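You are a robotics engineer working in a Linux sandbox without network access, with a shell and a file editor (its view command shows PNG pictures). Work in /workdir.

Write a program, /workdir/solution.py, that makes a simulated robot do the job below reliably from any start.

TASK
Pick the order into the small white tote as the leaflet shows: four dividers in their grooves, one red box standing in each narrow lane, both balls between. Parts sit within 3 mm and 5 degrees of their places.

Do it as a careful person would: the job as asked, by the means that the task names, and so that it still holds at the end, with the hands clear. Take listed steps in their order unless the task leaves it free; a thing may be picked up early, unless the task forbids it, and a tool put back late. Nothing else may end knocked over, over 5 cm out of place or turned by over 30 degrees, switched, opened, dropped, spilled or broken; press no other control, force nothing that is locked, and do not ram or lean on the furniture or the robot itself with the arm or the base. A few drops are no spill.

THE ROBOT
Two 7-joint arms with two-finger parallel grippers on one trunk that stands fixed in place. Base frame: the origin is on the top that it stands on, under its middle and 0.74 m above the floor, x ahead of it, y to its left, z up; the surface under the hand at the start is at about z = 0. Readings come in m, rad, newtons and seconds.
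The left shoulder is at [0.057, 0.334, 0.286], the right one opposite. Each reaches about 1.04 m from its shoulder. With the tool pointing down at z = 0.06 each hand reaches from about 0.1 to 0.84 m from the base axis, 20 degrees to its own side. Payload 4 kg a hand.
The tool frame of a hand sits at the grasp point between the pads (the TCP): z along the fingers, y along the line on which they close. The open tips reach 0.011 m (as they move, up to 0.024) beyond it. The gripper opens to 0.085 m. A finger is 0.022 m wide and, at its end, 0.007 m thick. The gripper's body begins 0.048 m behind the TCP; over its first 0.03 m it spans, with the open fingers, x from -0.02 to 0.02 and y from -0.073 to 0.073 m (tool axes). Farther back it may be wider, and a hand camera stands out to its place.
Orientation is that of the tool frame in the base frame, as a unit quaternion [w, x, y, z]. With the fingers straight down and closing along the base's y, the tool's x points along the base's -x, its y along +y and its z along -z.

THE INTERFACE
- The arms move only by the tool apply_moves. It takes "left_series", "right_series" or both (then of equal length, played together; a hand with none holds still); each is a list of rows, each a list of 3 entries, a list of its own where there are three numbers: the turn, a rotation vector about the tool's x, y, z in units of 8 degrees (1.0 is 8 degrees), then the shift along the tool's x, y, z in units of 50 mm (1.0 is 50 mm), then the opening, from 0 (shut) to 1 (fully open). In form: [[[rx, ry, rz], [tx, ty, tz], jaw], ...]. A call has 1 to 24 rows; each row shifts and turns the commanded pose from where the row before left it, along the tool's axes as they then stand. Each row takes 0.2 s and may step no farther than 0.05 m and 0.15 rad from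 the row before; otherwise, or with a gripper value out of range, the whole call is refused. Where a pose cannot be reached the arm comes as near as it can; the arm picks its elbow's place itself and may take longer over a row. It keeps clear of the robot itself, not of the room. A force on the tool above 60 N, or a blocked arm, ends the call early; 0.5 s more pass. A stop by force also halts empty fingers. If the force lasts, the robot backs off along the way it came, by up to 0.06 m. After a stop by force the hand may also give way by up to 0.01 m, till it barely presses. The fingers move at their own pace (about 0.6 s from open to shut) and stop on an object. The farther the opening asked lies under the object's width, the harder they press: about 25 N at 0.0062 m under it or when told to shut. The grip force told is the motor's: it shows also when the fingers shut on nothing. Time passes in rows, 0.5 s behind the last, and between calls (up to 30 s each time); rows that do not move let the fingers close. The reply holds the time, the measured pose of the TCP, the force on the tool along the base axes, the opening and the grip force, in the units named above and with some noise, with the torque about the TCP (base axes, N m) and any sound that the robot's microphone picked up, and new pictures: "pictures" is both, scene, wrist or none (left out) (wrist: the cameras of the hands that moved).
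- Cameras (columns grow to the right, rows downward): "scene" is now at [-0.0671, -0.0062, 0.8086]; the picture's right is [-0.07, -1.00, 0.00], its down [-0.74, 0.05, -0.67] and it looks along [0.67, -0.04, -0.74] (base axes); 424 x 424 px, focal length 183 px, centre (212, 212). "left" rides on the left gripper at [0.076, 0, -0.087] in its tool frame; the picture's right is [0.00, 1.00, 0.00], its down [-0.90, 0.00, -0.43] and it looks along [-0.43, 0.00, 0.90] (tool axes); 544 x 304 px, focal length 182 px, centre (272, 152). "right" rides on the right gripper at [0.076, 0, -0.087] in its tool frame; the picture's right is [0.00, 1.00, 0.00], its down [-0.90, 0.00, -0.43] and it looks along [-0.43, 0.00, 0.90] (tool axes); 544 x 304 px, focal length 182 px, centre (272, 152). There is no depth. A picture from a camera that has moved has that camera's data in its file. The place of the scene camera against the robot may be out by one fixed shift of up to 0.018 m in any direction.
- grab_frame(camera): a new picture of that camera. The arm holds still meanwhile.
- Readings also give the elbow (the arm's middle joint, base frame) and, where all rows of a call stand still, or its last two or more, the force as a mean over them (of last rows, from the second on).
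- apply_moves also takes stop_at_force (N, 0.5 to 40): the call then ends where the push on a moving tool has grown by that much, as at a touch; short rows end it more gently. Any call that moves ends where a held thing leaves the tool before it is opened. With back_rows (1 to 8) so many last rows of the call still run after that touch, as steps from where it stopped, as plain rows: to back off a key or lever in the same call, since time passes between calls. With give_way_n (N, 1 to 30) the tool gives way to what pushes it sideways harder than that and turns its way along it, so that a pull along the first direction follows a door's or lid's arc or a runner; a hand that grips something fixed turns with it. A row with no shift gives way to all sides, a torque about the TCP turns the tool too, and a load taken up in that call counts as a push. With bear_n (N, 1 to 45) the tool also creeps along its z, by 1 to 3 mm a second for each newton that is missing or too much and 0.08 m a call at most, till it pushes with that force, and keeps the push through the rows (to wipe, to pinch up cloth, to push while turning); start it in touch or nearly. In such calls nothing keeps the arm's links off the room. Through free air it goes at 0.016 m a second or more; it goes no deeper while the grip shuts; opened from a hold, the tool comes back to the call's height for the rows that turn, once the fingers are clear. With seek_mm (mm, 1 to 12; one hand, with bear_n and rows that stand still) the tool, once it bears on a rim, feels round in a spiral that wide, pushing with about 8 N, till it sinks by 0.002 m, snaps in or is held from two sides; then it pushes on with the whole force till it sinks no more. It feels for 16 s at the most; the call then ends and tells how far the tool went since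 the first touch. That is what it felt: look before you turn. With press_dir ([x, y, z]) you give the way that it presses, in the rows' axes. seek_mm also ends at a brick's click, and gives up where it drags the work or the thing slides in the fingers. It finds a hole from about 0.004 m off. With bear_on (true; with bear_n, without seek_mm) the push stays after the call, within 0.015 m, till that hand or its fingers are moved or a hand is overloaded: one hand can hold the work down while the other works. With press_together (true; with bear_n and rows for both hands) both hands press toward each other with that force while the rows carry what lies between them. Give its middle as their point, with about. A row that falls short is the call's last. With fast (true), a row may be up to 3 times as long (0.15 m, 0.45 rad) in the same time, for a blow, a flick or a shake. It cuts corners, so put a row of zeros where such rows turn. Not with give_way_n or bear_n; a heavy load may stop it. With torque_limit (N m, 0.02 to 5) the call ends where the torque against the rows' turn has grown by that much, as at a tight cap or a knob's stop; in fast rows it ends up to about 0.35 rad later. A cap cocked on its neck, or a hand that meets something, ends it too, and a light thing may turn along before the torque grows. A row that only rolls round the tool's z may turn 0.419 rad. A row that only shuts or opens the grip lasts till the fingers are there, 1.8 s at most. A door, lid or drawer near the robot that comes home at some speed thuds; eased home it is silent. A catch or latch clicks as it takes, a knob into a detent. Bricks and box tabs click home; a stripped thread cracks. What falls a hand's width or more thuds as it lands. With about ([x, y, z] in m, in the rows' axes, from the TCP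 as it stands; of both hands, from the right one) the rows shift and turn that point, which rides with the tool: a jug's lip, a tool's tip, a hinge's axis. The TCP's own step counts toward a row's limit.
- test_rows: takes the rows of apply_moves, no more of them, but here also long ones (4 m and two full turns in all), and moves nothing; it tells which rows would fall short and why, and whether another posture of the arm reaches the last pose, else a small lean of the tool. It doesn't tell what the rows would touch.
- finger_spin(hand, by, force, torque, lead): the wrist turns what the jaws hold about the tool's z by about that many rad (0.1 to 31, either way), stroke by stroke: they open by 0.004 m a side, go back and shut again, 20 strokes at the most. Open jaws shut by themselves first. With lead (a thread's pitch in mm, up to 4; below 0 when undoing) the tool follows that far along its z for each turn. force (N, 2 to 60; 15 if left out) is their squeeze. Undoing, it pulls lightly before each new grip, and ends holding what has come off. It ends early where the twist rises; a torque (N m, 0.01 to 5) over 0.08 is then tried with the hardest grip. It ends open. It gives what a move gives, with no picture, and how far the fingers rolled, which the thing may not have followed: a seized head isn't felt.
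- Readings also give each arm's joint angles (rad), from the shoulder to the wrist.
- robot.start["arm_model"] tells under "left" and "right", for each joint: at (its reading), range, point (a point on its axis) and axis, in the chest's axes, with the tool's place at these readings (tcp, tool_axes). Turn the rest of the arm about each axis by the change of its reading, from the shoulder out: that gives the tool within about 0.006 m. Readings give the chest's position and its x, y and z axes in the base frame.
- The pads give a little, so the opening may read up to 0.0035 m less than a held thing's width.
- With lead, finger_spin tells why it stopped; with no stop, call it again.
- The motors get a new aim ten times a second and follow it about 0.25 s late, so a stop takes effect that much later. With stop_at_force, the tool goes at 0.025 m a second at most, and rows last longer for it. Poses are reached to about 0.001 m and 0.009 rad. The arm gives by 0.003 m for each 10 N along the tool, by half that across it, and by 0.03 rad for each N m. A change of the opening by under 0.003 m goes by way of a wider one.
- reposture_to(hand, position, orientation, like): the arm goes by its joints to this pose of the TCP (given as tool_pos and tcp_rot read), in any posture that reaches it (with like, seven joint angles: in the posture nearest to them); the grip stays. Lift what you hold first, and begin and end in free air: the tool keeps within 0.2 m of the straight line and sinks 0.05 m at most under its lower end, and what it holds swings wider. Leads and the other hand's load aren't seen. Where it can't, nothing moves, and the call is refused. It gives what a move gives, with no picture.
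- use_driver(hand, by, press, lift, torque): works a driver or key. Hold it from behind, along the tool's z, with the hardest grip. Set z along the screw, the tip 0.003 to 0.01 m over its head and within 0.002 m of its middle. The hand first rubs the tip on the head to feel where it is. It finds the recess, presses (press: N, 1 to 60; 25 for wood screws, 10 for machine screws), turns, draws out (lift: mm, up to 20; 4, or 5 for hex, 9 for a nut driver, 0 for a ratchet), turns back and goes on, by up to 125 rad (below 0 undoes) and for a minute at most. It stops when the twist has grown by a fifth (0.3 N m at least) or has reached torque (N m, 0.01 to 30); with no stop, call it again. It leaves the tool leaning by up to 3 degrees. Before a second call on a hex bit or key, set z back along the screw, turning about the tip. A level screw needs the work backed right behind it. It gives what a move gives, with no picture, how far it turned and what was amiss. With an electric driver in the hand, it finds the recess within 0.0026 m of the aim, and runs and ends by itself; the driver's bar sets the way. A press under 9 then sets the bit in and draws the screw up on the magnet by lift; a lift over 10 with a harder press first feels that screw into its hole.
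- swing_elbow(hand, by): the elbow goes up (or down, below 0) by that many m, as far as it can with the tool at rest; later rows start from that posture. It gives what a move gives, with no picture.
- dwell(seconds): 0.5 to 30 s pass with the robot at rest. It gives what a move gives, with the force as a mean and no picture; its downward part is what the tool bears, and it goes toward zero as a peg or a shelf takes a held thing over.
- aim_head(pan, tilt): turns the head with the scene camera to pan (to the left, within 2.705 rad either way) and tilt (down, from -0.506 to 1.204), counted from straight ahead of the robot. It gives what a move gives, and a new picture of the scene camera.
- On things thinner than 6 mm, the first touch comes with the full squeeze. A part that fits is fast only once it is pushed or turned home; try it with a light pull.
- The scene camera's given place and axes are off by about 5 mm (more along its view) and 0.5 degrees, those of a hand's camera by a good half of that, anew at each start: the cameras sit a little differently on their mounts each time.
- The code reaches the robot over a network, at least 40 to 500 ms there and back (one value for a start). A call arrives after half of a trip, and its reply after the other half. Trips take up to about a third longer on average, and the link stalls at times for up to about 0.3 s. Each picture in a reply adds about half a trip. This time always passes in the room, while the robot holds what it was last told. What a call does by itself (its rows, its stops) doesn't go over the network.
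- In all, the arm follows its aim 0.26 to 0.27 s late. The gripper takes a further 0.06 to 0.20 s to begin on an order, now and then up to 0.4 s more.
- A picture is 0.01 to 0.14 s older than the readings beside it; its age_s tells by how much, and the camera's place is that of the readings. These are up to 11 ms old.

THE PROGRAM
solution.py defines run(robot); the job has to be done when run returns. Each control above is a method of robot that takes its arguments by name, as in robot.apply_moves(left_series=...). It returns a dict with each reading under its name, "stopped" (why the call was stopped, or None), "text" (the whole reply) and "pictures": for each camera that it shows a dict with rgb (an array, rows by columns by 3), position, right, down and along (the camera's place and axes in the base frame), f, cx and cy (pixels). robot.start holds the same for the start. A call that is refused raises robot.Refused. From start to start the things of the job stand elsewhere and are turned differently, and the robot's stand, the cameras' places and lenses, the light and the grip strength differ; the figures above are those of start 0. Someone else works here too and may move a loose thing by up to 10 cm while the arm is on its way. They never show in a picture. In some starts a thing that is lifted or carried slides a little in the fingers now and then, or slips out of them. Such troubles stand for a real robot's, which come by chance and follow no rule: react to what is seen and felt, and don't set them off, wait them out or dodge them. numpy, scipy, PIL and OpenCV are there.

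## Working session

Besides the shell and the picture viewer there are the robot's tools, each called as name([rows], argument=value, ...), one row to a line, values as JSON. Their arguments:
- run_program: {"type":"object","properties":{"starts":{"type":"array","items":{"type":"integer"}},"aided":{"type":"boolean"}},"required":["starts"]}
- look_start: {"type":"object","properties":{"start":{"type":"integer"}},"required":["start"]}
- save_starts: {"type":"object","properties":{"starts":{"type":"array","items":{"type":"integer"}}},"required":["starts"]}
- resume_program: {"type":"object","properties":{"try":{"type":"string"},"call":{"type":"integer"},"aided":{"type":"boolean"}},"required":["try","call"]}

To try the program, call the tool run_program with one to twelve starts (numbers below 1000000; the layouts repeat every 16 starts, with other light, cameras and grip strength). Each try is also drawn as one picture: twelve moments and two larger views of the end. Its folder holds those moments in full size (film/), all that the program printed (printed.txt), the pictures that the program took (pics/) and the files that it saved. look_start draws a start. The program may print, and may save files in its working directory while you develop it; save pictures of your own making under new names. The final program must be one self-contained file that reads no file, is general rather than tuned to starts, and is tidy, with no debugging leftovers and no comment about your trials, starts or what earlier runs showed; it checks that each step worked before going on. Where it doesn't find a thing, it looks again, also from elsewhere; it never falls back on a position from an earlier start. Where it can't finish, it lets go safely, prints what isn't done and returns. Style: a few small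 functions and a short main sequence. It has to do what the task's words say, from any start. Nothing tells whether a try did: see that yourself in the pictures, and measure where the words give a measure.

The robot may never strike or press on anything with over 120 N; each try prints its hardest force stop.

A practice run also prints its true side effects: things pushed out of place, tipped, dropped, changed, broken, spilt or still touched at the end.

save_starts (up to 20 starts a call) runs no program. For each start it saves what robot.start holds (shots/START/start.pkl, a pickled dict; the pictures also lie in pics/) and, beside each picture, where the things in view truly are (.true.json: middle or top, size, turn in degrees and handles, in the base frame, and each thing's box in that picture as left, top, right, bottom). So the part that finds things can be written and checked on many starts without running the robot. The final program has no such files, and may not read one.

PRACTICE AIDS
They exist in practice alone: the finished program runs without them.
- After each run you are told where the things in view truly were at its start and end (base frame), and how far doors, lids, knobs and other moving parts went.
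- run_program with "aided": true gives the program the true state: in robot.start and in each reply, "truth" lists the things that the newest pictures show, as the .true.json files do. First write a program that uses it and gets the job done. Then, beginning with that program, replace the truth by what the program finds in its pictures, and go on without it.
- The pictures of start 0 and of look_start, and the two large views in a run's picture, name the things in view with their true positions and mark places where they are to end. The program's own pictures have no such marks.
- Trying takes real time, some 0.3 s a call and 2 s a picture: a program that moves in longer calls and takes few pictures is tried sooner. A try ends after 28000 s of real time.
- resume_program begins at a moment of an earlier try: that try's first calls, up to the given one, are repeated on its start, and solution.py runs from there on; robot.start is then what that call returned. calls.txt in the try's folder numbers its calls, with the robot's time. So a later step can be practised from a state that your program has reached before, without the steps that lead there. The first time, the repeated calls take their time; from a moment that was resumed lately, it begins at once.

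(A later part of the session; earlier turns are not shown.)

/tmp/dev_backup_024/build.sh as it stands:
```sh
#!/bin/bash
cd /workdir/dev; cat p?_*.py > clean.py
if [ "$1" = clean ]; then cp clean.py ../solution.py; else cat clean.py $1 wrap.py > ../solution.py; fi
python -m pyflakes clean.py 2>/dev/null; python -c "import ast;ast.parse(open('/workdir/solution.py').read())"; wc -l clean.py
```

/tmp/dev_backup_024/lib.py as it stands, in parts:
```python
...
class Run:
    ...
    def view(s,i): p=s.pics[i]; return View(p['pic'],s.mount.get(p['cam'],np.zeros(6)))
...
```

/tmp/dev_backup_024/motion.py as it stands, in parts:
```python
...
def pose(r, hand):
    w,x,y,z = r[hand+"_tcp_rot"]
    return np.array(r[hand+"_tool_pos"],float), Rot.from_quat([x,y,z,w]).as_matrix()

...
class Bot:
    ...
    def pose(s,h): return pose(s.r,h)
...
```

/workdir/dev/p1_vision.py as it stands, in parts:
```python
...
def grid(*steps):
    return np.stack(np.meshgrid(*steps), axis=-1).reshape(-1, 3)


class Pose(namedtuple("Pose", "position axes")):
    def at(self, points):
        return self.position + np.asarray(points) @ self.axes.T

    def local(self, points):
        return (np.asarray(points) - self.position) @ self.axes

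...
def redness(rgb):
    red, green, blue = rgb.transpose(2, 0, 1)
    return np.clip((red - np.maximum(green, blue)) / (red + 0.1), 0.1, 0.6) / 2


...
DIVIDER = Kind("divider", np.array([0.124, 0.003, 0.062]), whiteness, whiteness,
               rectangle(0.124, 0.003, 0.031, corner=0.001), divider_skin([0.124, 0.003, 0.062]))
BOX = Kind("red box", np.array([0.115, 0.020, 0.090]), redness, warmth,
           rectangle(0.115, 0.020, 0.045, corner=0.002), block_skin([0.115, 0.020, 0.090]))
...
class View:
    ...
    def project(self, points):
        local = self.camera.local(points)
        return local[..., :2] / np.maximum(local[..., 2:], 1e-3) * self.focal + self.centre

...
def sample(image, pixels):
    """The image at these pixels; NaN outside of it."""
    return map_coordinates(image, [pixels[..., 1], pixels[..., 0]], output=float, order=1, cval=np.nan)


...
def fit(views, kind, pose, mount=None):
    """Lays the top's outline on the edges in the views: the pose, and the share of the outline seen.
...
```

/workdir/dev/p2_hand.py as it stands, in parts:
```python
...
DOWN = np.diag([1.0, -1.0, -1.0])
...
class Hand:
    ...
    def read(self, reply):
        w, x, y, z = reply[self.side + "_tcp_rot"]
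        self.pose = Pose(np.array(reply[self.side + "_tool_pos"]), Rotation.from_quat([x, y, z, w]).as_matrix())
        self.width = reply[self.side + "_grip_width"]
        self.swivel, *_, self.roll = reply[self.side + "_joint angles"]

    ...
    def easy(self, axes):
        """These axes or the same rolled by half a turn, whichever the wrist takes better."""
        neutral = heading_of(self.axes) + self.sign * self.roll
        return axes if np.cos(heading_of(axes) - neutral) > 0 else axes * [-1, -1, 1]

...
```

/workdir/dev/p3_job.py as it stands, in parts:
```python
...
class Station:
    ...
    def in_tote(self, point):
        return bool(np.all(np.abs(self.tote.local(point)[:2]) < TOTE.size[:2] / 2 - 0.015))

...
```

```bash
cd /workdir; cat dev/p2_hand.py
```

```text
# ---------------------------------------------------------------- grasps

# tips is the tool's pose at the fingertips; part is where the part is once the fingers have shut on it;
# slack is how far short the fingers may stop.
Grasp = namedtuple("Grasp", "tips opening width part slack", defaults=[0.008])

DOWN = np.diag([1.0, -1.0, -1.0])
GRIP_DEPTH = {"divider": 0.031, "red box": 0.019}


def pointing_down(heading):
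    return turn(heading * Z) @ DOWN


def tip_reach(opening):
    """How far the fingertips stand beyond the TCP at this opening."""
    return 0.056 * np.sqrt(1 - (opening / 0.112 - 0.09) ** 2) - 0.032


def pinch(kind, pose, depth, along=0.0, skew=0.0):
    """A grasp across the part's thickness, at its top edge.

    skew leans the tool out of the part's plane; the part then turns to the fingers.
    """
    thickness, cos, sin = kind.size[1], np.cos(skew), abs(np.sin(skew))
    pivot = Pose(pose.at([along, 0, (kind.size[2] - depth) / 2]), pose.axes @ DOWN)
    skewed, beyond = pivot.nudged(rotation=skew * X), (depth * cos - thickness * sin) / 2
    part, slack = skewed.carrying(pose.seen_from(pivot)), depth / 2 + beyond - 0.008
    return Grasp(skewed.nudged(beyond * Z), thickness * cos + depth * sin + 0.02, thickness, part, slack)


def pinches(kind, pose):
    """Ways to pinch a fallen part, each with how awkward it is."""
    tops = [pose] if kind is DIVIDER else [pose, pose.nudged(rotation=np.pi * Y)]
    alongs = (0, 0.03, -0.03) + (0.045, -0.045) * (kind is BOX)
    for top, depth, along, skew in product(tops, (0.036, 0.029, 0.022, 0.016), alongs, np.arange(-40, 41, 10) * DEG):
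        grasp = pinch(kind, top, depth, along, skew)
        if grasp.slack > 0.002:
            yield 1.5 * skew ** 2 + 6 * abs(along) + 0.025 / (grasp.slack + 0.008), grasp


def spans(pose):
    """Ways to grip a lying divider by its two long edges, near one end."""
    if abs(pose.axes[2, 1]) > np.cos(40 * DEG) and abs(pose.axes[2, 2]) < np.sin(25 * DEG):
        axes = pointing_down(np.arctan2(pose.axes[0, 2], -pose.axes[1, 2]))
        for along, opening in product((0.048, -0.048, 0.036, -0.036), (0.076, 0.069)):
            middle = pose.at(along * X)
            lowest = max(middle[2] - 0.031 * abs(pose.axes[2, 2]) - 0.004, 0)
            grasp = Grasp(Pose(np.r_[middle[:2], lowest], axes), opening, DIVIDER.size[2], pose)
            yield 6 - 30 * abs(along) - 40 * opening - 5 * lowest, grasp


def ball_grasps(pose, heading):
    """Ways to grip a ball, best of all from straight above and at this heading."""
    for twist, lean, depth in product(np.arange(0, 180, 30) * DEG, np.array([0, 15, -15, 30, -30]) * DEG, (0.012, 0.005)):
        tips = Pose(pose.position, pointing_down(heading + twist) @ turn(lean * Y)).nudged(depth * Z)
        yield 0.1 * np.sin(twist) + 0.005 / depth, Grasp(tips, 2 * BALL_RADIUS + 0.018, 2 * BALL_RADIUS, pose)


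def top_points(blocks):
    """Points all over the tops of the blocks."""
    return np.vstack([pose.at(grid(*(np.linspace(-0.5, 0.5, 2 + int(s / 0.005)) for s in size[:2]), 0.5) * size)
                      for pose, size, *_ in blocks])


def is_clear(grasp, points):
    """Whether the open hand can come in along its fingers without meeting any of the points."""
    x, y, z = grasp.tips.local(points).T
    behind, beside = -z, np.abs(y) - grasp.opening / 2
    fingers = (behind > 0) & (np.abs(x) < 0.012) & (beside < np.minimum(0.007 + 0.3 * behind, 0.013))
    links = (behind > 0.04) & (np.abs(x) < 0.022) & (beside < np.minimum(behind - 0.025, 0.032))
    body = (behind > 0.1) & (np.abs(x) < 0.1) & (np.abs(y) < 0.05)
    return not np.any(fingers | links | body)


# ---------------------------------------------------------------- the hands

class Slipped(Exception):
    """The part is no longer between the fingers."""


class Failed(Exception):
    """A step cannot be done."""


class Hand:
    FULL = 0.085
    CAMERA = np.array([0.076, 0.0, -0.087])
    WRIST, ARM = 0.31, 0.72

    def __init__(self, robot, side):
        self.robot, self.side = robot, side
        self.sign = 1 if side == "left" else -1
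        self.shoulder = np.array([0.057, self.sign * 0.334, 0.286])
        self.mount, self.calibrated = np.zeros(6), False
        self.opening, self.held_width = self.FULL, None
        self.read(robot.start)
        self.axes = self.pose.axes

    def read(self, reply):
        w, x, y, z = reply[self.side + "_tcp_rot"]
        self.pose = Pose(np.array(reply[self.side + "_tool_pos"]), Rotation.from_quat([x, y, z, w]).as_matrix())
        self.width = reply[self.side + "_grip_width"]
        self.swivel, *_, self.roll = reply[self.side + "_joint angles"]

    def rows(self, position, axes, step):
        """Rows of a straight move. The wrist rolls the way that keeps it off its stops."""
        change = self.axes.T @ axes
        side = np.cross(Z, change[:, 2])
        swing = side / max(np.linalg.norm(side), 1e-9) * np.arctan2(np.linalg.norm(side), change[2, 2])
        twist = heading_of(turn(-swing) @ change)
        if abs(twist) > 1:
            twist = min(twist + np.array([0, 2, -2]) * np.pi, key=lambda t: abs(self.roll + self.sign * t))
        shift = position - self.pose.position
        count = int(max(np.linalg.norm(shift) / step, np.hypot(np.linalg.norm(swing), twist) / 0.13)) + 1
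        path = [self.axes @ turn(swing * t) @ turn(twist * t * Z) for t in np.linspace(0, 1, count + 1)]
        return [[(Rotation.from_matrix(a.T @ b).as_rotvec() / (8 * DEG)).tolist(),
                 (shift @ a / count / 0.05).tolist(), self.opening / self.FULL]
                for a, b in zip(path, path[1:])]

    def move(self, position, axes=None, step=0.04, **feel):
        """Goes straight to the pose. False if it met something or fell short."""
        axes = self.axes if axes is None else axes
        rows = self.rows(np.asarray(position, float), axes, step)
        for first in range(0, len(rows), 24):
            reply = self.robot.apply_moves(**{self.side + "_series": rows[first:first + 24]}, **feel)
            self.read(reply)
            if reply["stopped"]:
                break
        askew = Rotation.from_matrix(axes.T @ self.pose.axes).magnitude() > 2 * DEG
        stop = reply["stopped"] or ""
        self.axes = self.pose.axes if askew or (stop and "as much as was asked" not in stop) else axes
        if self.held_width and self.width < max(self.held_width / 2, self.held_width - 0.009):
            self.held_width = None
            raise Slipped
        if "left the tool" in stop:
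            return self.move(position, axes, step=step, **feel)
        return not stop and not askew and "out of reach" not in reply["text"]

    def settle(self, position, axes=None, within=0.0007, **how):
        """Moves, and corrects what is left over."""
        for _ in range(4):
            if not self.move(position, axes, **how):
                return False
            if np.linalg.norm(self.pose.position - position) < within:
                break
        return True

    def stretch(self, position, axes):
        """From the shoulder to the wrist, with the tool at this pose."""
        return position - self.WRIST * axes[:, 2] - self.shoulder

    def in_reach(self, position, axes):
        """The position, drawn in toward the shoulder as far as the arm's length asks."""
        wrist = self.stretch(position, axes)
        spare = np.sqrt(max(self.ARM ** 2 - wrist[2] ** 2, 0.01)) - np.linalg.norm(wrist[:2])
        return position + min(spare, 0) * unit(wrist * [1, 1, 0])

    def easy(self, axes):
        """These axes or the same rolled by half a turn, whichever the wrist takes better."""
        neutral = heading_of(self.axes) + self.sign * self.roll
        return axes if np.cos(heading_of(axes) - neutral) > 0 else axes * [-1, -1, 1]

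    def rise(self, height, **how):
        if self.pose.position[2] < height:
            self.move(self.in_reach(np.r_[self.pose.position[:2], height], self.axes), **how)

    def back_off(self, distance):
        self.move(self.pose.at(-distance * Z), step=0.02)

    def go_over(self, position, axes, height=0.15):
        """Keeps at this height until it is above the pose, and comes down to it by feel."""
        self.rise(height - 0.005)
        self.move(self.in_reach(np.r_[position[:2], max(height, position[2])], axes), axes)
        return self.settle(position, axes, within=0.001, step=0.01, stop_at_force=5)

    def set_jaws(self, opening):
        self.opening, self.held_width = min(opening, self.FULL), None
        self.move(self.pose.position)

    def take(self, grasp):
        """Comes in along the fingers and grips: the part's pose in the tool's axes, or None."""
        axes, inward = self.easy(grasp.tips.axes), grasp.tips.axes[:, 2]
        position = grasp.tips.position - tip_reach(grasp.width) * inward
        run_in = max(0.045, (position[2] - 0.11) / inward[2])
        self.set_jaws(grasp.opening)
        if self.go_over(position - run_in * inward, axes):
            if not self.settle(position, step=0.01, stop_at_force=4):
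                self.back_off(tip_reach(grasp.width) - tip_reach(grasp.opening))
            if (position - self.pose.position) @ inward < grasp.slack:
                self.set_jaws(max(0.0, grasp.width - 0.012))
                if max(grasp.width / 2, grasp.width - 0.005) < self.width < (grasp.width + grasp.opening) / 2:
                    self.held_width = grasp.width
                    return grasp.part.seen_from(Pose(self.pose.position, axes))
                self.set_jaws(grasp.opening)
            self.back_off(run_in)
        self.rise(0.15)
        return None

    def drag(self, points, heading, force):
        """Presses with shut fingertips on what lies under the first point, and moves them through the others."""
        self.set_jaws(0)
        start = points[0] + tip_reach(0) * Z
        arrived = self.go_over(start + 0.012 * Z, self.easy(pointing_down(heading)))
        if arrived and not self.move(start - 0.02 * Z, step=0.005, stop_at_force=force):
            for point in points[1:]:
                self.move(np.r_[point[:2], self.pose.position[2]], step=0.003, bear_n=force)
        self.rise(0.15, step=0.02)

    def look(self):
        return View(self.robot.grab_frame(camera=self.side)["pictures"][self.side], self.mount)

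    def look_at(self, point, distance, axes):
        """Takes a picture from this far off the point, which shows clear of the fingers."""
        position = self.in_reach(point + axes @ (distance * np.array([0.15, 0, -1]) - self.CAMERA), axes)
        self.rise(max(position[2] - 0.05, min(position[2], 0.15) - 0.01))
        self.move(position, axes)
        self.read(self.robot.dwell(seconds=0.5))
        return self.look()

    def park(self):
        """Waits off to its own side. An arm that is wound round at the shoulder unwinds there."""
        rest = np.array([0.45, self.sign * 0.45, 0.35])
        if np.linalg.norm(self.pose.position - rest) > 0.02:
            self.rise(0.31)
            self.move(rest, DOWN)
        if abs(self.swivel) > 1.3:
            try:
                self.read(self.robot.reposture_to(hand=self.side, position=rest.tolist(), orientation=[0, 1, 0, 0],
                                                  like=[-0.3, 0.3, 0, 1.5, 0, 1.3, 0]))
                self.axes = DOWN
            except self.robot.Refused:
                pass
```

```bash
cd /workdir; cat dev/p3_job.py
```

```text
# ---------------------------------------------------------------- keeping track of the station

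# Where to look for parts, in the tote's axes: beside it first, and then all round.
LOOKOUTS = [(0.03, 0.27), (0.03, -0.27), (0.14, 0.0), (0.03, 0.47), (0.03, -0.47), (0.16, 0.27), (0.16, -0.27),
            (-0.08, 0.25), (-0.08, -0.25), (-0.1, 0.0)]
SURE = {"divider": 0.42, "red box": 0.25, "football": 0.17, "pink ball": 0.4}


def stands(pose):
    return np.allclose(pose.axes[:, 2], Z)


class Station:
    """The hands, and what their cameras have shown."""

    def __init__(self, robot):
        self.robot = robot
        self.hands = [Hand(robot, "left"), Hand(robot, "right")]
        self.tote, self.packed, self.racks = None, {}, []
        self.standing = {DIVIDER.name: [], BOX.name: []}
        self.stores, self.last_seen = {}, {}

    @property
    def heading(self):
        return heading_of(self.tote.axes)

    def in_tote(self, point):
        return bool(np.all(np.abs(self.tote.local(point)[:2]) < TOTE.size[:2] / 2 - 0.015))

    def blocks(self):
        parts = [(kind, self.tote.nudged(place)) for place, kind in self.packed.items() if not is_ball(kind)]
        parts += [(kind, pose) for kind in (DIVIDER, BOX) for pose in self.standing[kind.name]]
        parts = [Block(pose, kind.size, kind.colour, kind is DIVIDER) for kind, pose in parts]
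        under_leaflet = Block(self.tote.nudged(-0.26 * X), np.array([0.3, 0.5, 0]), whiteness, True)
        return tote_blocks(self.tote) + parts + [under_leaflet]

    def note(self, kind, point):
        self.last_seen[kind.name] = [self.tote.local(point)[:2]]

    def other(self, hand):
        return self.hands[hand is self.hands[0]]

    def ready(self, hand):
        self.other(hand).park()
        if not hand.calibrated:
            self.calibrate(hand)
        return hand

    def hand_for(self, *points):
        """The hand that reaches these points best; the other one gets out of its way."""
        return self.ready(min(self.hands, key=lambda hand: max(np.linalg.norm((p - hand.shoulder)[:2]) for p in points)))

    def find_tote(self):
        for pan in (None, 0.0, 0.6, -0.6):
            reply = self.robot.start if pan is None else self.robot.aim_head(pan=pan, tilt=0.9)
            view = View(reply["pictures"]["scene"])
            score, tote = spot([view], TOTE, 0.45 * X, span=0.55, cell=0.004, depth=0.006, count=1)[0]
            if score > 0.7:
                self.tote = tote if tote.axes[:, 0] @ tote.position > 0 else tote.nudged(rotation=np.pi * Z)
                return
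            for hand in self.hands:
                hand.park()
        raise Failed("the tote is not to be seen")

    def calibrate(self, hand):
        """Finds how the hand's camera sits, and where the tote is, from several looks at the rim."""
        hand.set_jaws(Hand.FULL)
        hand.park()
        views = [hand.look_at(self.tote.at([0, hand.sign * 0.08, RIM_Z]), 0.3, pointing_down(self.heading))]
        self.relocate_tote(views[0])
        for y, distance, twist in ((0, 0.24, 50), (0, 0.24, -90), (-0.06, 0.2, 0)):
            axes = pointing_down(self.heading + hand.sign * twist * DEG)
            views.append(hand.look_at(self.tote.at([0, hand.sign * y, RIM_Z]), distance, axes))
        self.tote, seen = fit(views, TOTE, self.tote, mount=hand.mount)
        if seen < 0.35:
            raise Failed("the tote's rim cannot be made out")
        hand.calibrated = True

    def relocate_tote(self, view):
        score, tote = spot([view], TOTE, self.tote.position, span=0.27, cell=0.003, depth=0.005, count=1)[0]
        if score < 0.35:
            raise Failed("the tote is not where it was seen")
        tote = tote if tote.axes[:, 0] @ self.tote.axes[:, 0] > 0 else tote.nudged(rotation=np.pi * Z)
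        self.tote = fit([view], TOTE, tote)[0]

    def track_tote(self, view):
        tote, seen = fit([view], TOTE, self.tote)
        if seen > 0.2:
            self.tote = tote
        else:
            self.relocate_tote(view)

    def look_round(self, hand, point, distance, offsets):
        hand.set_jaws(Hand.FULL)
        axes = hand.easy(pointing_down(self.heading))
        return [hand.look_at(point + self.tote.axes @ [x, y, 0], distance, axes) for x, y in offsets]

    def survey(self, kind, lookout):
        """Notes the parts of this kind that stand round the lookout, nearest to the tote first, and their rack."""
        middle = self.tote.at([*lookout, FLOOR_Z + kind.size[2] / 2])
        views = self.look_round(self.hand_for(middle), middle, 0.33, [(0, -0.07), (0, 0.07)])
        poses = [pose for score, pose in spot(views, kind, middle, span=0.24)
                 if score > (0.78 if kind is DIVIDER else 0.62) and not self.in_tote(pose.position)]
        self.standing[kind.name] = sorted(poses, key=lambda pose: np.linalg.norm(pose.position - self.tote.position))
        if len(poses) > 2 and kind.name not in self.stores:
            self.stores[kind.name] = [lookout]
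            size = np.array([0.08, 0.03, 0.018] if kind is DIVIDER else [0.1, 0.034, 0.024])
            self.racks += [Block(Pose(np.r_[pose.position[:2], size[2] / 2], pose.axes), size) for pose in poses]

    def inspect(self, hand, kind, guess):
        """A standing part's exact pose from close by, or None if it is not there."""
        axes = hand.easy(guess.axes @ DOWN)
        view = hand.look_at(guess.at(kind.size[2] / 2 * Z) + 0.027 * axes[:, 0], 0.2, axes)
        if self.in_tote(guess.position):
            self.track_tote(view)
        pose, seen = fit([view], kind, guess)
        strip = pose.at(grid(np.linspace(-0.05, 0.05, 20), np.linspace(-0.009, 0.009, 7), kind.size[2] / 2))
        red = np.mean(sample(redness(view.rgb), view.project(strip)) > 0.1)
        if seen < 0.45 or (red < 0.35 if kind is BOX else red > 0.15):
            return None
        if kind is DIVIDER and self.in_tote(pose.position):
            return Pose(self.tote.at(self.tote.local(pose.position) * [0, 1, 1]), pose.axes)  # it spans the tote
        return pose

    def seek(self, kind, ground, room):
        """A part that lies anyhow on this ground: sought from afar and then made sure of from close by."""
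        hand = self.hand_for(ground.position)
        views = self.look_round(hand, ground.at(0.04 * Z), 0.29, [(-0.03, -0.1), (0.08, 0), (-0.03, 0.1)])
        pose, score = search(views, kind, ground, room, self.blocks())
        if score > SURE[kind.name] / 2:
            middle = np.r_[pose.position[:2], max(pose.position[2], 0.04)]
            aside = 0 if self.in_tote(middle) else 0.05 * np.sign(self.tote.local(middle)[1])
            views = self.look_round(hand, middle, 0.21, [(-0.02, aside + 0.06), (0.05, aside), (-0.02, aside - 0.06)])
            ground = Pose(np.r_[middle[:2], 0], ground.axes)
            pose, score = search(views, kind, ground, (0.06, 0.06, room[2]), self.blocks())
        if score < SURE[kind.name]:
            return None
        if kind is BOX and pose.axes[2, 2] < 0:
            pose = pose.nudged(rotation=np.pi * X)
        if not is_ball(kind) and pose.axes[2, 2] > np.cos(6 * DEG):
            return self.inspect(hand, kind, upright(pose.position, heading_of(pose.axes))) or pose
        return pose

    def find(self, kind, place):
        """The next part of this kind outside the tote. Those that stand come before those that have fallen."""
        for lookout in [] if is_ball(kind) else [None] + self.stores.get(kind.name, LOOKOUTS[:2]):
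            if lookout:
                self.survey(kind, lookout)
            while self.standing[kind.name]:
                guess = self.standing[kind.name].pop(0)
                pose = self.inspect(self.hand_for(guess.position, self.tote.at(place)), kind, guess)
                if pose:
                    return pose
        for lookout in self.last_seen.get(kind.name, []) + LOOKOUTS:
            pose = self.seek(kind, self.tote.nudged([*lookout, 0]), (0.14, 0.15, 0.03))
            if pose:
                return pose
        raise Failed(f"no {kind.name} is to be found")

    def find_in_tote(self, kind, place):
        """The part at or near its place, or else anywhere in the tote where none is known to be."""
        hand = self.hand_for(self.tote.at(place))
        if is_ball(kind):
            views = self.look_round(hand, self.tote.at([place[0] / 2, 0, RIM_Z]), 0.17, [(0.02, -0.01), (-0.02, 0.01)])
            self.track_tote(views[-1])
            pose, score = search(views, kind, self.tote.nudged(FLOOR_Z * Z), (0.04, 0.01, 0), self.blocks())
            pose = None if score < SURE[kind.name] else fit_football(views, pose) if kind is FOOTBALL else pose
        else:
            pose = self.inspect(hand, kind, self.tote.nudged(place))
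        return pose or self.seek(kind, self.tote, (0.09, 0.13, 0.095) if is_ball(kind) else (0.045, 0.1, 0.095))


# ---------------------------------------------------------------- packing

class Packer(Station):
    def bench(self, hand):
        """A free spot on the table beyond the tote, toward this hand's side."""
        return self.tote.at([0.17, np.clip(self.tote.local(hand.shoulder)[1], -0.09, 0.09), 0])

    def choose(self, hand, choices, variety=0.05):
        """One of the least awkward grasps that are within reach and clear of what is known, or None."""
        random, known = np.random.default_rng(), top_points(self.blocks() + self.racks)
        ranked = [(cost + 2 * grasp.tips.axes[2, 2] + variety * random.random(), grasp) for cost, grasp in choices]
        for _, grasp in sorted(ranked, key=lambda choice: choice[0]):
            wrist = hand.stretch(*grasp.tips)
            table = grasp.tips.position * [1, 1, 0] + grid(*[np.arange(-0.1, 0.1, 0.004)] * 2, 0)
            if (grasp.tips.axes[2, 2] < -np.cos(56 * DEG) and np.linalg.norm(wrist) < hand.ARM - 0.01
                    and unit(wrist) @ grasp.tips.axes[:, 2] > -0.5
                    and self.tote.local(hand.shoulder + wrist)[0] > -0.17 and is_clear(grasp, np.r_[known, table])):
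                return grasp
        return None

    def put(self, hand, kind, held, place):
        """Carries the held part to its place in the tote, and lets go once it is down."""
        def tool_at(lift, aside=(0, 0)):
            return self.tote.at(np.add(place, [*aside, lift])) - axes @ held.position

        if kind is BOX and hand.width > BOX.size[1] + 0.0005:  # it hangs askew
            return self.set_down(hand, kind, held)
        held = Pose(held.position * [1, 0, 1], held.axes)
        axes, clear = pointing_down(self.heading), 0.112
        hand.rise(tool_at(clear)[2], step=0.02)
        axes = hand.easy(axes)
        hand.move(tool_at(clear), axes)
        for aside in ((0, 0), (0, 0.0015), (0, -0.0015), (0.003, 0), (-0.003, 0)):
            self.track_tote(hand.look())
            axes = hand.easy(pointing_down(self.heading))
            hand.settle(tool_at(clear - 0.005, aside), axes)
            if self.lower(hand, kind, lambda lift: tool_at(lift, aside)):
                hand.set_jaws(kind.size[1] + 0.004)
                hand.rise(tool_at(clear)[2], step=0.02)
                return
            hand.rise(tool_at(clear)[2], step=0.02)
        self.set_down(hand, kind, held)

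    def lower(self, hand, kind, tool_at):
        """Lowers the held part by feel, and tells whether it got down."""
        if is_ball(kind):
            lift = 0.069 + tip_reach(kind.size[1]) - tool_at(0)[2]
            return hand.settle(tool_at(lift), step=0.01, stop_at_force=4)
        if hand.settle(tool_at(0.072 if kind is DIVIDER else 0.012), step=0.005, stop_at_force=4):
            hand.move(tool_at(-0.012), step=0.005, stop_at_force=4)
        return hand.pose.position[2] < tool_at(0.04)[2]

    def set_down(self, hand, kind, held):
        """Stands the held part on the bench, to be taken anew from there."""
        def awkwardness(axes):
            return np.linalg.norm(hand.stretch(middle - axes @ held.position, axes)) + 0.05 * (hand.easy(axes) is not axes)

        middle, held = self.bench(hand) + kind.size[2] / 2 * Z, Pose(held.position * [1, 0, 1], held.axes)
        axes = self.tote.axes @ (DOWN if is_ball(kind) else held.axes.T)
        axes = min(axes, turn(np.pi * Z) @ axes, key=awkwardness)
        position = middle - axes @ held.position
        hand.go_over(position + 0.04 * Z, axes, height=0.24)
        if kind is BOX:
            seen = fit_hanging_box(hand.look(), hand.pose, held)
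            axes, held = axes @ held.axes @ seen.axes.T, seen
            position = middle - axes @ held.position
            hand.move(position + 0.04 * Z, axes)
        hand.move(position - 0.025 * Z, step=0.005, stop_at_force=3)
        middle = hand.pose.at(held.position)
        hand.set_jaws(kind.size[1] + 0.03)
        hand.back_off(0.06)
        self.note(kind, middle)
        if kind is BOX:
            self.standing[BOX.name].insert(0, upright([*middle[:2], kind.size[2] / 2], self.heading))

    def hand_over(self, giver, held):
        """The other hand takes the divider by its top edge: that hand, and the divider's pose in it."""
        taker, lean = self.other(giver), 40 * DEG
        upward = np.array([0, taker.sign * np.sin(lean), np.cos(lean)])
        inward = np.array([0, taker.sign * np.cos(lean), -np.sin(lean)])
        across = np.sign(held.axes[1, 2]) * upward
        axes = np.c_[np.cross(across, inward), across, inward]
        giver.rise(0.2, step=0.02)
        giver.move(self.tote.at([0.15, 0, 0.2]) * [1, 0.3, 1] - axes @ held.position, axes)
        pose = giver.pose.carrying(held)
        taker.set_jaws(Hand.FULL)
        pose = self.inspect(taker, DIVIDER, pose) or pose
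        along = -0.01 * np.sign(pose.local(giver.pose.position)[0])
        taken = taker.take(pinch(DIVIDER, Pose(pose.position - 0.001 * inward, pose.axes), 0.028, along))
        if taken is None:
            taker.park()
            giver.go_over(self.bench(giver) + 0.03 * Z, giver.easy(pointing_down(self.heading + np.pi / 2)), 0.2)
        giver.set_jaws(Hand.FULL)
        giver.back_off(0.08)
        giver.park()
        return taker, taken

    def drag_clear(self, hand, pose):
        """Slides a lying divider by its far end to where there is room for the fingers.

        The gap beside the tote is hardly wider than it is: there it swings wide of the jig, and then keeps to it.
        """
        x, y, z = max(self.tote.local(pose.at([0.042 * X, -0.042 * X])), key=lambda end: end[0])
        if 0.12 < abs(y) < 0.2 and x < 0.18:
            wide = [(x - 0.004, 0.161), (0.032, 0.161)] if x < 0.045 else []
            path = np.array([(x, max(abs(y), 0.147)), *wide, (max(x - 0.004, 0.058), 0.147), (0.195, 0.148)])
            path[:, 1] *= np.sign(y)
        else:
            path = [x, y] + np.outer([0, 0.03], unit(np.random.default_rng().normal(size=2)))
        points = [self.tote.at([*point, z]) for point in path]
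        hand.drag(points, self.heading + np.pi / 2, force=4)
        self.note(DIVIDER, (pose.position + points[-1]) / 2)

    def shift_box(self, hand, pose):
        """Pushes a leaning box upright from behind its top edge; slides a lying one till its end overhangs the rack."""
        lean = BOX.size[2] * pose.axes[:, 2] * [1, 1, 0]
        if pose.axes[2, 2] > np.cos(55 * DEG):
            start = pose.at(BOX.size[2] / 2 * Z) + 0.023 * unit(lean)
            hand.drag([start, start - lean], heading_of(pose.axes) + np.pi / 2, force=2)
        else:
            start = self.tote.local(pose.position) + 0.012 * Z
            corners = self.tote.local(pose.at(grid(*[(-0.5, 0.5)] * 3) * BOX.size))
            off_jig = np.sign(start[1]) * np.clip(0.132 - np.abs(corners[:, 1]).min(), 0, 0.025) * Y
            path = start + np.array([0 * X, off_jig, off_jig + np.clip(0.03 - start[0], 0.005, 0.06) * X])
            hand.drag(self.tote.at(path), self.heading + np.pi / 2, force=4)

    def nudge(self, hand, pose, place):
        """Sets a box right in its lane. It is held by its very top, where its neighbour leaves room.

        Across the lane it is taken a little farther than seems right, as the camera may be what put it off.
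        """
        held = hand.take(pinch(BOX, pose, 0.006)._replace(opening=0.026, slack=0.003))
        if held:
            axes = hand.easy(pointing_down(self.heading))
            aim = place + 0.001 * Z + (place - self.tote.local(pose.position)) * Y / 2
            hand.settle(self.tote.at(aim) - axes @ held.position, axes, step=0.005, stop_at_force=4)
            hand.set_jaws(0.024)
            hand.rise(0.15, step=0.02)

    def roll(self, hand, pose, place):
        """Rolls a ball along its lane under the fingertips, which go twice as far as it does."""
        way = self.tote.at(place) - pose.position
        strokes = int(np.linalg.norm(way) / 0.014) + 1
        for stroke in range(strokes):
            top = pose.position + BALL_RADIUS * Z + way * (stroke - 0.5) / strokes
            hand.drag([top, top + 2 * way / strokes], self.heading, force=2)

    def fetch_fallen(self, hand, kind, pose):
        """Gets a fallen part in hand, ready to go in: hand and pose in it. Else it makes that easier next time."""
        grasp = self.choose(hand, [*pinches(kind, pose), *(spans(pose) if kind is DIVIDER else [])], variety=0.3)
        by_edges = grasp and grasp.width > kind.size[1]
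        if by_edges:
            self.ready(self.other(hand))
        held = grasp and self.ready(hand).take(grasp)
        if held:
            hand.back_off(0.03)
            if kind is DIVIDER:
                return self.hand_over(hand, held) if by_edges else (hand, held)
            self.set_down(hand, kind, held)
        elif kind is DIVIDER:
            self.drag_clear(hand, pose)
        else:
            self.shift_box(hand, pose)
        return hand, None

    def advance(self, kind, pose, place):
        """Does the next thing that brings the part toward its place. True if it may be there now."""
        hand = self.hand_for(pose.position, self.tote.at(place))
        off = np.abs(self.tote.local(pose.position) - place)
        in_lane = self.in_tote(pose.position) and off[1] < 0.015 and off[2] < 0.01
        self.note(kind, pose.position)
        try:
            if in_lane and (is_ball(kind) or (kind is BOX and stands(pose))):
                (self.roll if is_ball(kind) else self.nudge)(hand, pose, place)
                return True
            if is_ball(kind):
                grasp = self.choose(hand, ball_grasps(pose, self.heading))
                if grasp is None:
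                    raise Failed(f"the {kind.name} cannot be reached")
                held = hand.take(grasp)
            elif stands(pose):
                grasp = pinch(kind, pose, GRIP_DEPTH[kind.name])
                held = None if self.in_tote(pose.position) else hand.take(grasp)
                held = held or hand.take(grasp._replace(opening=kind.size[1] + 0.006))
            else:
                hand, held = self.fetch_fallen(hand, kind, pose)
            if held:
                self.put(hand, kind, held, place)
            return bool(held) or self.in_tote(pose.position)
        except Slipped:
            self.note(kind, hand.pose.position)
            for hand in self.hands:
                hand.rise(0.2)
            if not is_ball(kind):
                self.standing[kind.name] = []
            return True

    def sits(self, kind, pose, place):
        off = pose.seen_from(self.tote.nudged(place))
        square = is_ball(kind) or (stands(pose) and abs(off.axes[1, 0]) < np.sin(3 * DEG))
        return square and np.linalg.norm(off.position[:2]) < 0.0021 and abs(off.position[2]) < 0.006

    def pack(self, kind, x, y, there=False):
        """Works on one part until it is seen to sit at its place. there tells that it should do so already."""
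        place = (x, y, FLOOR_Z + kind.size[2] / 2)
        self.packed.pop(place, None)
        for tries_left in range(10, -1, -1):
            pose = there and self.find_in_tote(kind, place)
            if pose and self.sits(kind, pose, place):
                self.packed[place] = kind
                return
            if tries_left:
                there = self.advance(kind, pose or self.find(kind, place), place)
        raise Failed(f"the {kind.name} does not come to sit at its place")

    def finish(self):
        """Lays down what a hand may still hold, and takes the hands clear."""
        for hand in self.hands:
            if hand.held_width:
                hand.held_width = None
                hand.go_over(self.bench(hand) + 0.025 * Z, hand.easy(pointing_down(self.heading)), height=0.24)
                hand.set_jaws(Hand.FULL)
            hand.park()


ORDER = ([(DIVIDER, 0, y) for y in (0.07, -0.07, 0.035, -0.035)]
         + [(BOX, 0, y) for y in (0.0875, 0.0525, -0.0525, -0.0875)]
         + [(FOOTBALL, 0.029, 0), (PINK_BALL, -0.029, 0)])


def run(robot):
    packer = Packer(robot)
    try:
        packer.find_tote()
        for part in ORDER:
            packer.pack(*part)
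        for part in ORDER[4:]:
            packer.pack(*part, there=True)
    except (Failed, robot.Refused) as failure:
        done = [place[:2] for place in packer.packed]
        print(f"Stopped: {failure}. Not packed:", ", ".join(kind.name for kind, x, y in ORDER if (x, y) not in done))
    packer.finish()
```

```bash
cd /workdir/dev && mkdir -p v2a && cp p1_vision.py p2_hand.py p3_job.py v2a/ && python - <<'EOF'
import re
p=open('p3_job.py').read()
old='''        pose, seen = fit([view], kind, guess)
        strip = pose.at(grid(np.linspace(-0.05, 0.05, 20), np.linspace(-0.009, 0.009, 7), kind.size[2] / 2))
        red = np.mean(sample(redness(view.rgb), view.project(strip)) > 0.1)
        if seen < 0.45 or (red < 0.35 if kind is BOX else red > 0.15):
            return None
        if kind is DIVIDER and self.in_tote(pose.position):
            return Pose(self.tote.at(self.tote.local(pose.position) * [0, 1, 1]), pose.axes)  # it spans the tote
        return pose
'''
new='''        pose, seen = fit([view], kind, guess)
        red = red_share(np.linspace(-0.009, 0.009, 7), 0.1)
        if seen < 0.45 or (red < 0.35 if kind is BOX else red > 0.15):
            return None
        if not self.in_tote(pose.position):
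            return pose
        if kind is DIVIDER:
            return Pose(self.tote.at(self.tote.local(pose.position) * [0, 1, 1]), pose.axes)  # it spans the tote
        leans = max(red_share(0.013, 0.2), red_share(-0.013, 0.2)) > 0.3
        return None if leans else pose
'''
assert old in p
p=p.replace(old,new)
old='''        """A standing part's exact pose from close by, or None if it is not there."""
        axes = hand.easy(guess.axes @ DOWN)
'''
new='''        """A standing part's exact pose from close by, or None if it does not stand there."""
        def red_share(across, least):
            strip = pose.at(grid(np.linspace(-0.05, 0.05, 20), across, kind.size[2] / 2))
            return np.mean(sample(redness(view.rgb), view.project(strip)) > least)

        axes = hand.easy(guess.axes @ DOWN)
'''
assert old in p
p=p.replace(old,new)
old='''            aim = place + 0.001 * Z + (place - self.tote.local(pose.position)) * Y / 2
'''
new='''            aim = place + 0.001 * Z + np.clip((place - self.tote.local(pose.position)) * Y / 2, -0.001, 0.001)
'''
assert old in p
p=p.replace(old,new)
open('p3_job.py','w').write(p)
h=open('p2_hand.py').read()
old="if np.linalg.norm(self.pose.position - position) < within:"
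new="if np.linalg.norm(self.pose.local(position) * [1, 1, 0.5]) < within:"
assert old in h
open('p2_hand.py','w').write(h.replace(old,new))
EOF
./build.sh; cat wrap.py; awk 'length>120{print FILENAME": "FNR": "length}' p?_*.py; ls ../runs | tail -5
```

```text
1024 clean.py


# ======== development logging only ========
import pickle as _pk, functools as _ft, traceback as _tb, time as _tm
np.set_printoptions(suppress=True, precision=1, linewidth=200)
_log = open("log.txt", "w"); _S = {"truth": {}, "t": 0, "pics": [], "elbow": 1, "force": 0, "ev": [], "calls": 0}
def _say(*a, out=False):
    print("%6.1f" % _S["t"], *a, file=_log, flush=True)
    if out: print("%6.1f" % _S["t"], *a)
class _Spy:
    def __init__(s, r): s.r = r; s.start = r.start; s.Refused = r.Refused; s.note(r.start, "start")
    def note(s, rep, name):
        _S["t"] = rep.get("time_s", _S["t"]); _S["calls"] += name != "start"
        if rep.get("truth") is not None: _S["truth"] = rep["truth"]
        for side in ("left", "right"):
            if side + "_elbow" in rep: _S["elbow"] = min(_S["elbow"], rep[side + "_elbow"][2])
        if "left_tool_pos" in rep: _S["state"] = {k: v for k, v in rep.items() if k not in ("pictures", "truth", "text")}
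        extra = [l for l in (rep.get("text") or "").split("\n") if l and not l.startswith(("stops so far", "left_", "right_", "time_s", "chest", "head", "left joints", "right joints"))]
        if name != "grab_frame" and name != "start" and extra:
            e = " | ".join(extra); _say("   TEXT", e[:260] if "as much as was asked" not in e else "touch")
            for k in ("left the tool", "out of reach", "blocked", "itself", "60 N"):
                if k in e and (k != "60 N" or k in (rep.get("stopped") or "")): _S["ev"].append(k.split()[-1])
        if name in ("grab_frame", "aim_head"):
            for cam, p in rep["pictures"].items():
                _S["pics"].append({"cam": cam, "pic": p, "truth": rep.get("truth"), "t": _S["t"], "state": _S.get("state")})
            _say("   pic", len(_S["pics"]) - 1, cam)
    def __getattr__(s, name):
        def call(**k):
            rep = getattr(s.r, name)(**k)
            if name != "test_rows": s.note(rep, name)
            return rep
        return call
def _near(kind, pose):
    key = {"pink ball": "toy ball"}.get(kind.name, kind.name)
    c = [t for t in _S["truth"] if key in t["name"]]
    if not c: return ""
    t = min(c, key=lambda t: np.linalg.norm((pose.position - t["centre"])[:2]))
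    return "err %s yaw %.1f tilt %s" % ((pose.position - t["centre"] + (0.038 * Z if kind is TOTE else 0)) * 1000, (heading_of(pose.axes) / DEG - t["yaw"] + 45) % 90 - 45, t["tilt"])
def _loc(p): return _S["packer"].tote.local(p) * 1000 if _S["packer"].tote else p * 1000
_fit, _spot, _move, _search = fit, spot, Hand.move, search
def fit(views, kind, pose, **k):
    r = _fit(views, kind, pose, **k)
    _say("fit", kind.name, r[0].position * 1000, "%.2f" % (heading_of(r[0].axes) / DEG), "seen %.2f" % r[1], "moved", (r[0].position - pose.position) * 1000, _near(kind, r[0]), *([k["mount"] * 1000] if k.get("mount") is not None else []))
    return r
def spot(views, kind, middle, **k):
    t0 = _tm.process_time(); r = _spot(views, kind, middle, **k)
    _say("spot", kind.name, "%.1fs" % (_tm.process_time() - t0), [(round(s, 2), *np.round(p.position[:2] * 1000).astype(int).tolist(), round(heading_of(p.axes) / DEG)) for s, p in r])
    return r
def search(views, kind, ground, room, known):
    t0 = _tm.process_time(); p, s = _search(views, kind, ground, room, known)
    _S["pics"][-1]["search"] = (len(views), kind.name, tuple(ground), room, [(tuple(b[0]), b[1], b[2] and b[2].__name__, b[3]) for b in known], tuple(p), s)
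    _say("search", kind.name, "%.2f" % s, "at", _loc(p.position), "up", (_S["packer"].tote.axes.T @ p.axes[:, 2]).round(2).tolist() if not is_ball(kind) else "", _near(kind, p), "room", room, "%.0fs" % (_tm.process_time() - t0))
    return p, s
_ff = fit_football
def fit_football(views, pose):
    p = _ff(views, pose); _say("polish football", _loc(p.position), _near(FOOTBALL, p)); return p
def _lmove(s, position, axes=None, **k):
    try: return _move(s, position, axes, **k)
    finally:
        st = _S["state"]; _say("  ", "#%d" % _S["calls"], s.side[0], _loc(np.array(position)), "err", (s.pose.position - position) * 1000, "w %.1f" % (s.width * 1000), "j7 %.2f" % s.roll, "F", np.array(st[s.side + "_force"]), k.get("stop_at_force") or "", "bear" * ("bear_n" in k))
Hand.move = _lmove
def _trace(cls, name, show=None):
    f = getattr(cls, name)
    def g(s, *a, **k):
        _say(">", name, "#%d" % _S["calls"], *[x.name if isinstance(x, Kind) else x.side if isinstance(x, Hand) else x for x in a if isinstance(x, (Kind, Hand, float))])
        if show: _S["ev"].append(show)
        try: r = f(s, *a, **k)
        except Slipped:
            if name in ("put", "hand_over", "set_down"): _S["ev"].append("SLIP(%s)" % name); _say("SLIP")
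            raise
        if name == "take" and r is None: _S["ev"].append("miss")
        if name == "sits" and not r: _S["ev"].append("off%s" % np.round(a[1].seen_from(s.tote.nudged(a[2])).position * 1000).astype(int).tolist())
        if name == "choose": _say("   grasp", r and (_loc(r.tips.position), (s.tote.axes.T @ r.tips.axes[:, 2]).round(2).tolist(), round(r.opening, 3), r.width, "part at", r.part.local(r.tips.position) * 1000))
        if name == "pack": _S["ev"].append(a[0].name[0].upper())
        return r
    setattr(cls, name, g)
for _n, _w in (("pack", None), ("put", None), ("sits", None), ("choose", None), ("set_down", "bench"), ("hand_over", "over"), ("drag_clear", "drag"), ("roll", "roll"), ("nudge", "nudge"), ("shift_box", "shift"), ("fetch_fallen", "fallen")): _trace(Packer, _n, _w)
_trace(Hand, "take")
_sj = Hand.set_jaws
def _lsj(s, opening):
    import sys
    if sys._getframe(1).f_code.co_name == "set_down":
        s.look(); c = [t for t in _S["truth"] if "box" in t["name"] and abs(_loc(t["centre"])[0] - 170) < 70]
        _say("   HELD", [(_loc(t["centre"]), t["tilt"], t["yaw"]) for t in c])
    return _sj(s, opening)
Hand.set_jaws = _lsj
_fh = fit_hanging_box
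def fit_hanging_box(view, tool, held):
    r = _fh(view, tool, held); a = Rotation.from_matrix(r.axes @ held.axes.T).as_rotvec()[0] / DEG
    _say("hang %.0f" % a, _near(BOX, tool.carrying(r))); _S["ev"].append("hang%.0f" % a); return r
def _state(tag):
    tr = _S["truth"]; T = [t for t in tr if "tote" in t["name"]]
    if not T or _S.get("packer") is None or _S["packer"].tote is None: return
    tote = upright(np.array(T[0]["centre"]) * [1, 1, 0], _S["packer"].heading); o = []
    for t in tr:
        if "tote" in t["name"] or "leaf" in t["name"]: continue
        q = tote.local(t["centre"]); kind = [k for k in (DIVIDER, BOX, FOOTBALL) if k.name in t["name"]] or [PINK_BALL]
        e = min((q - [x, y, FLOOR_Z + k.size[2] / 2] for k, x, y in ORDER if k is kind[0]), key=np.linalg.norm) * 1000
        o.append(kind[0].name[0] + ("%.0f" % np.linalg.norm(e) if np.linalg.norm(e) < 2.4 else str(np.round(e).astype(int).tolist())))
    _say(tag, *o, out=True)
_init = Packer.__init__
def _linit(s, robot): _S["packer"] = s; _init(s, robot)
Packer.__init__ = _linit
_run = run
def run(robot):
    try: _run(_Spy(robot))
    except Exception: print(_tb.format_exc()[-700:])
    _say("EV", " ".join(_S["ev"])[:420], "elbow %.2f" % _S["elbow"], out=True)
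    try:
        p = _S["packer"]; h = p.hand_for(p.tote.position)
        h.look_at(p.tote.position, 0.4, h.easy(pointing_down(p.heading))); _state("END"); h.park()
    except Exception: print(_tb.format_exc()[-300:])
    _pk.dump(_S["pics"], open("pics.pkl", "wb"))
p1_vision.py: 322: 124
p2_hand.py: 57: 122
p3_job.py: 53: 121
p3_job.py: 236: 123
027_start69
027_start70
027_start71
027_start72
027_start73
```

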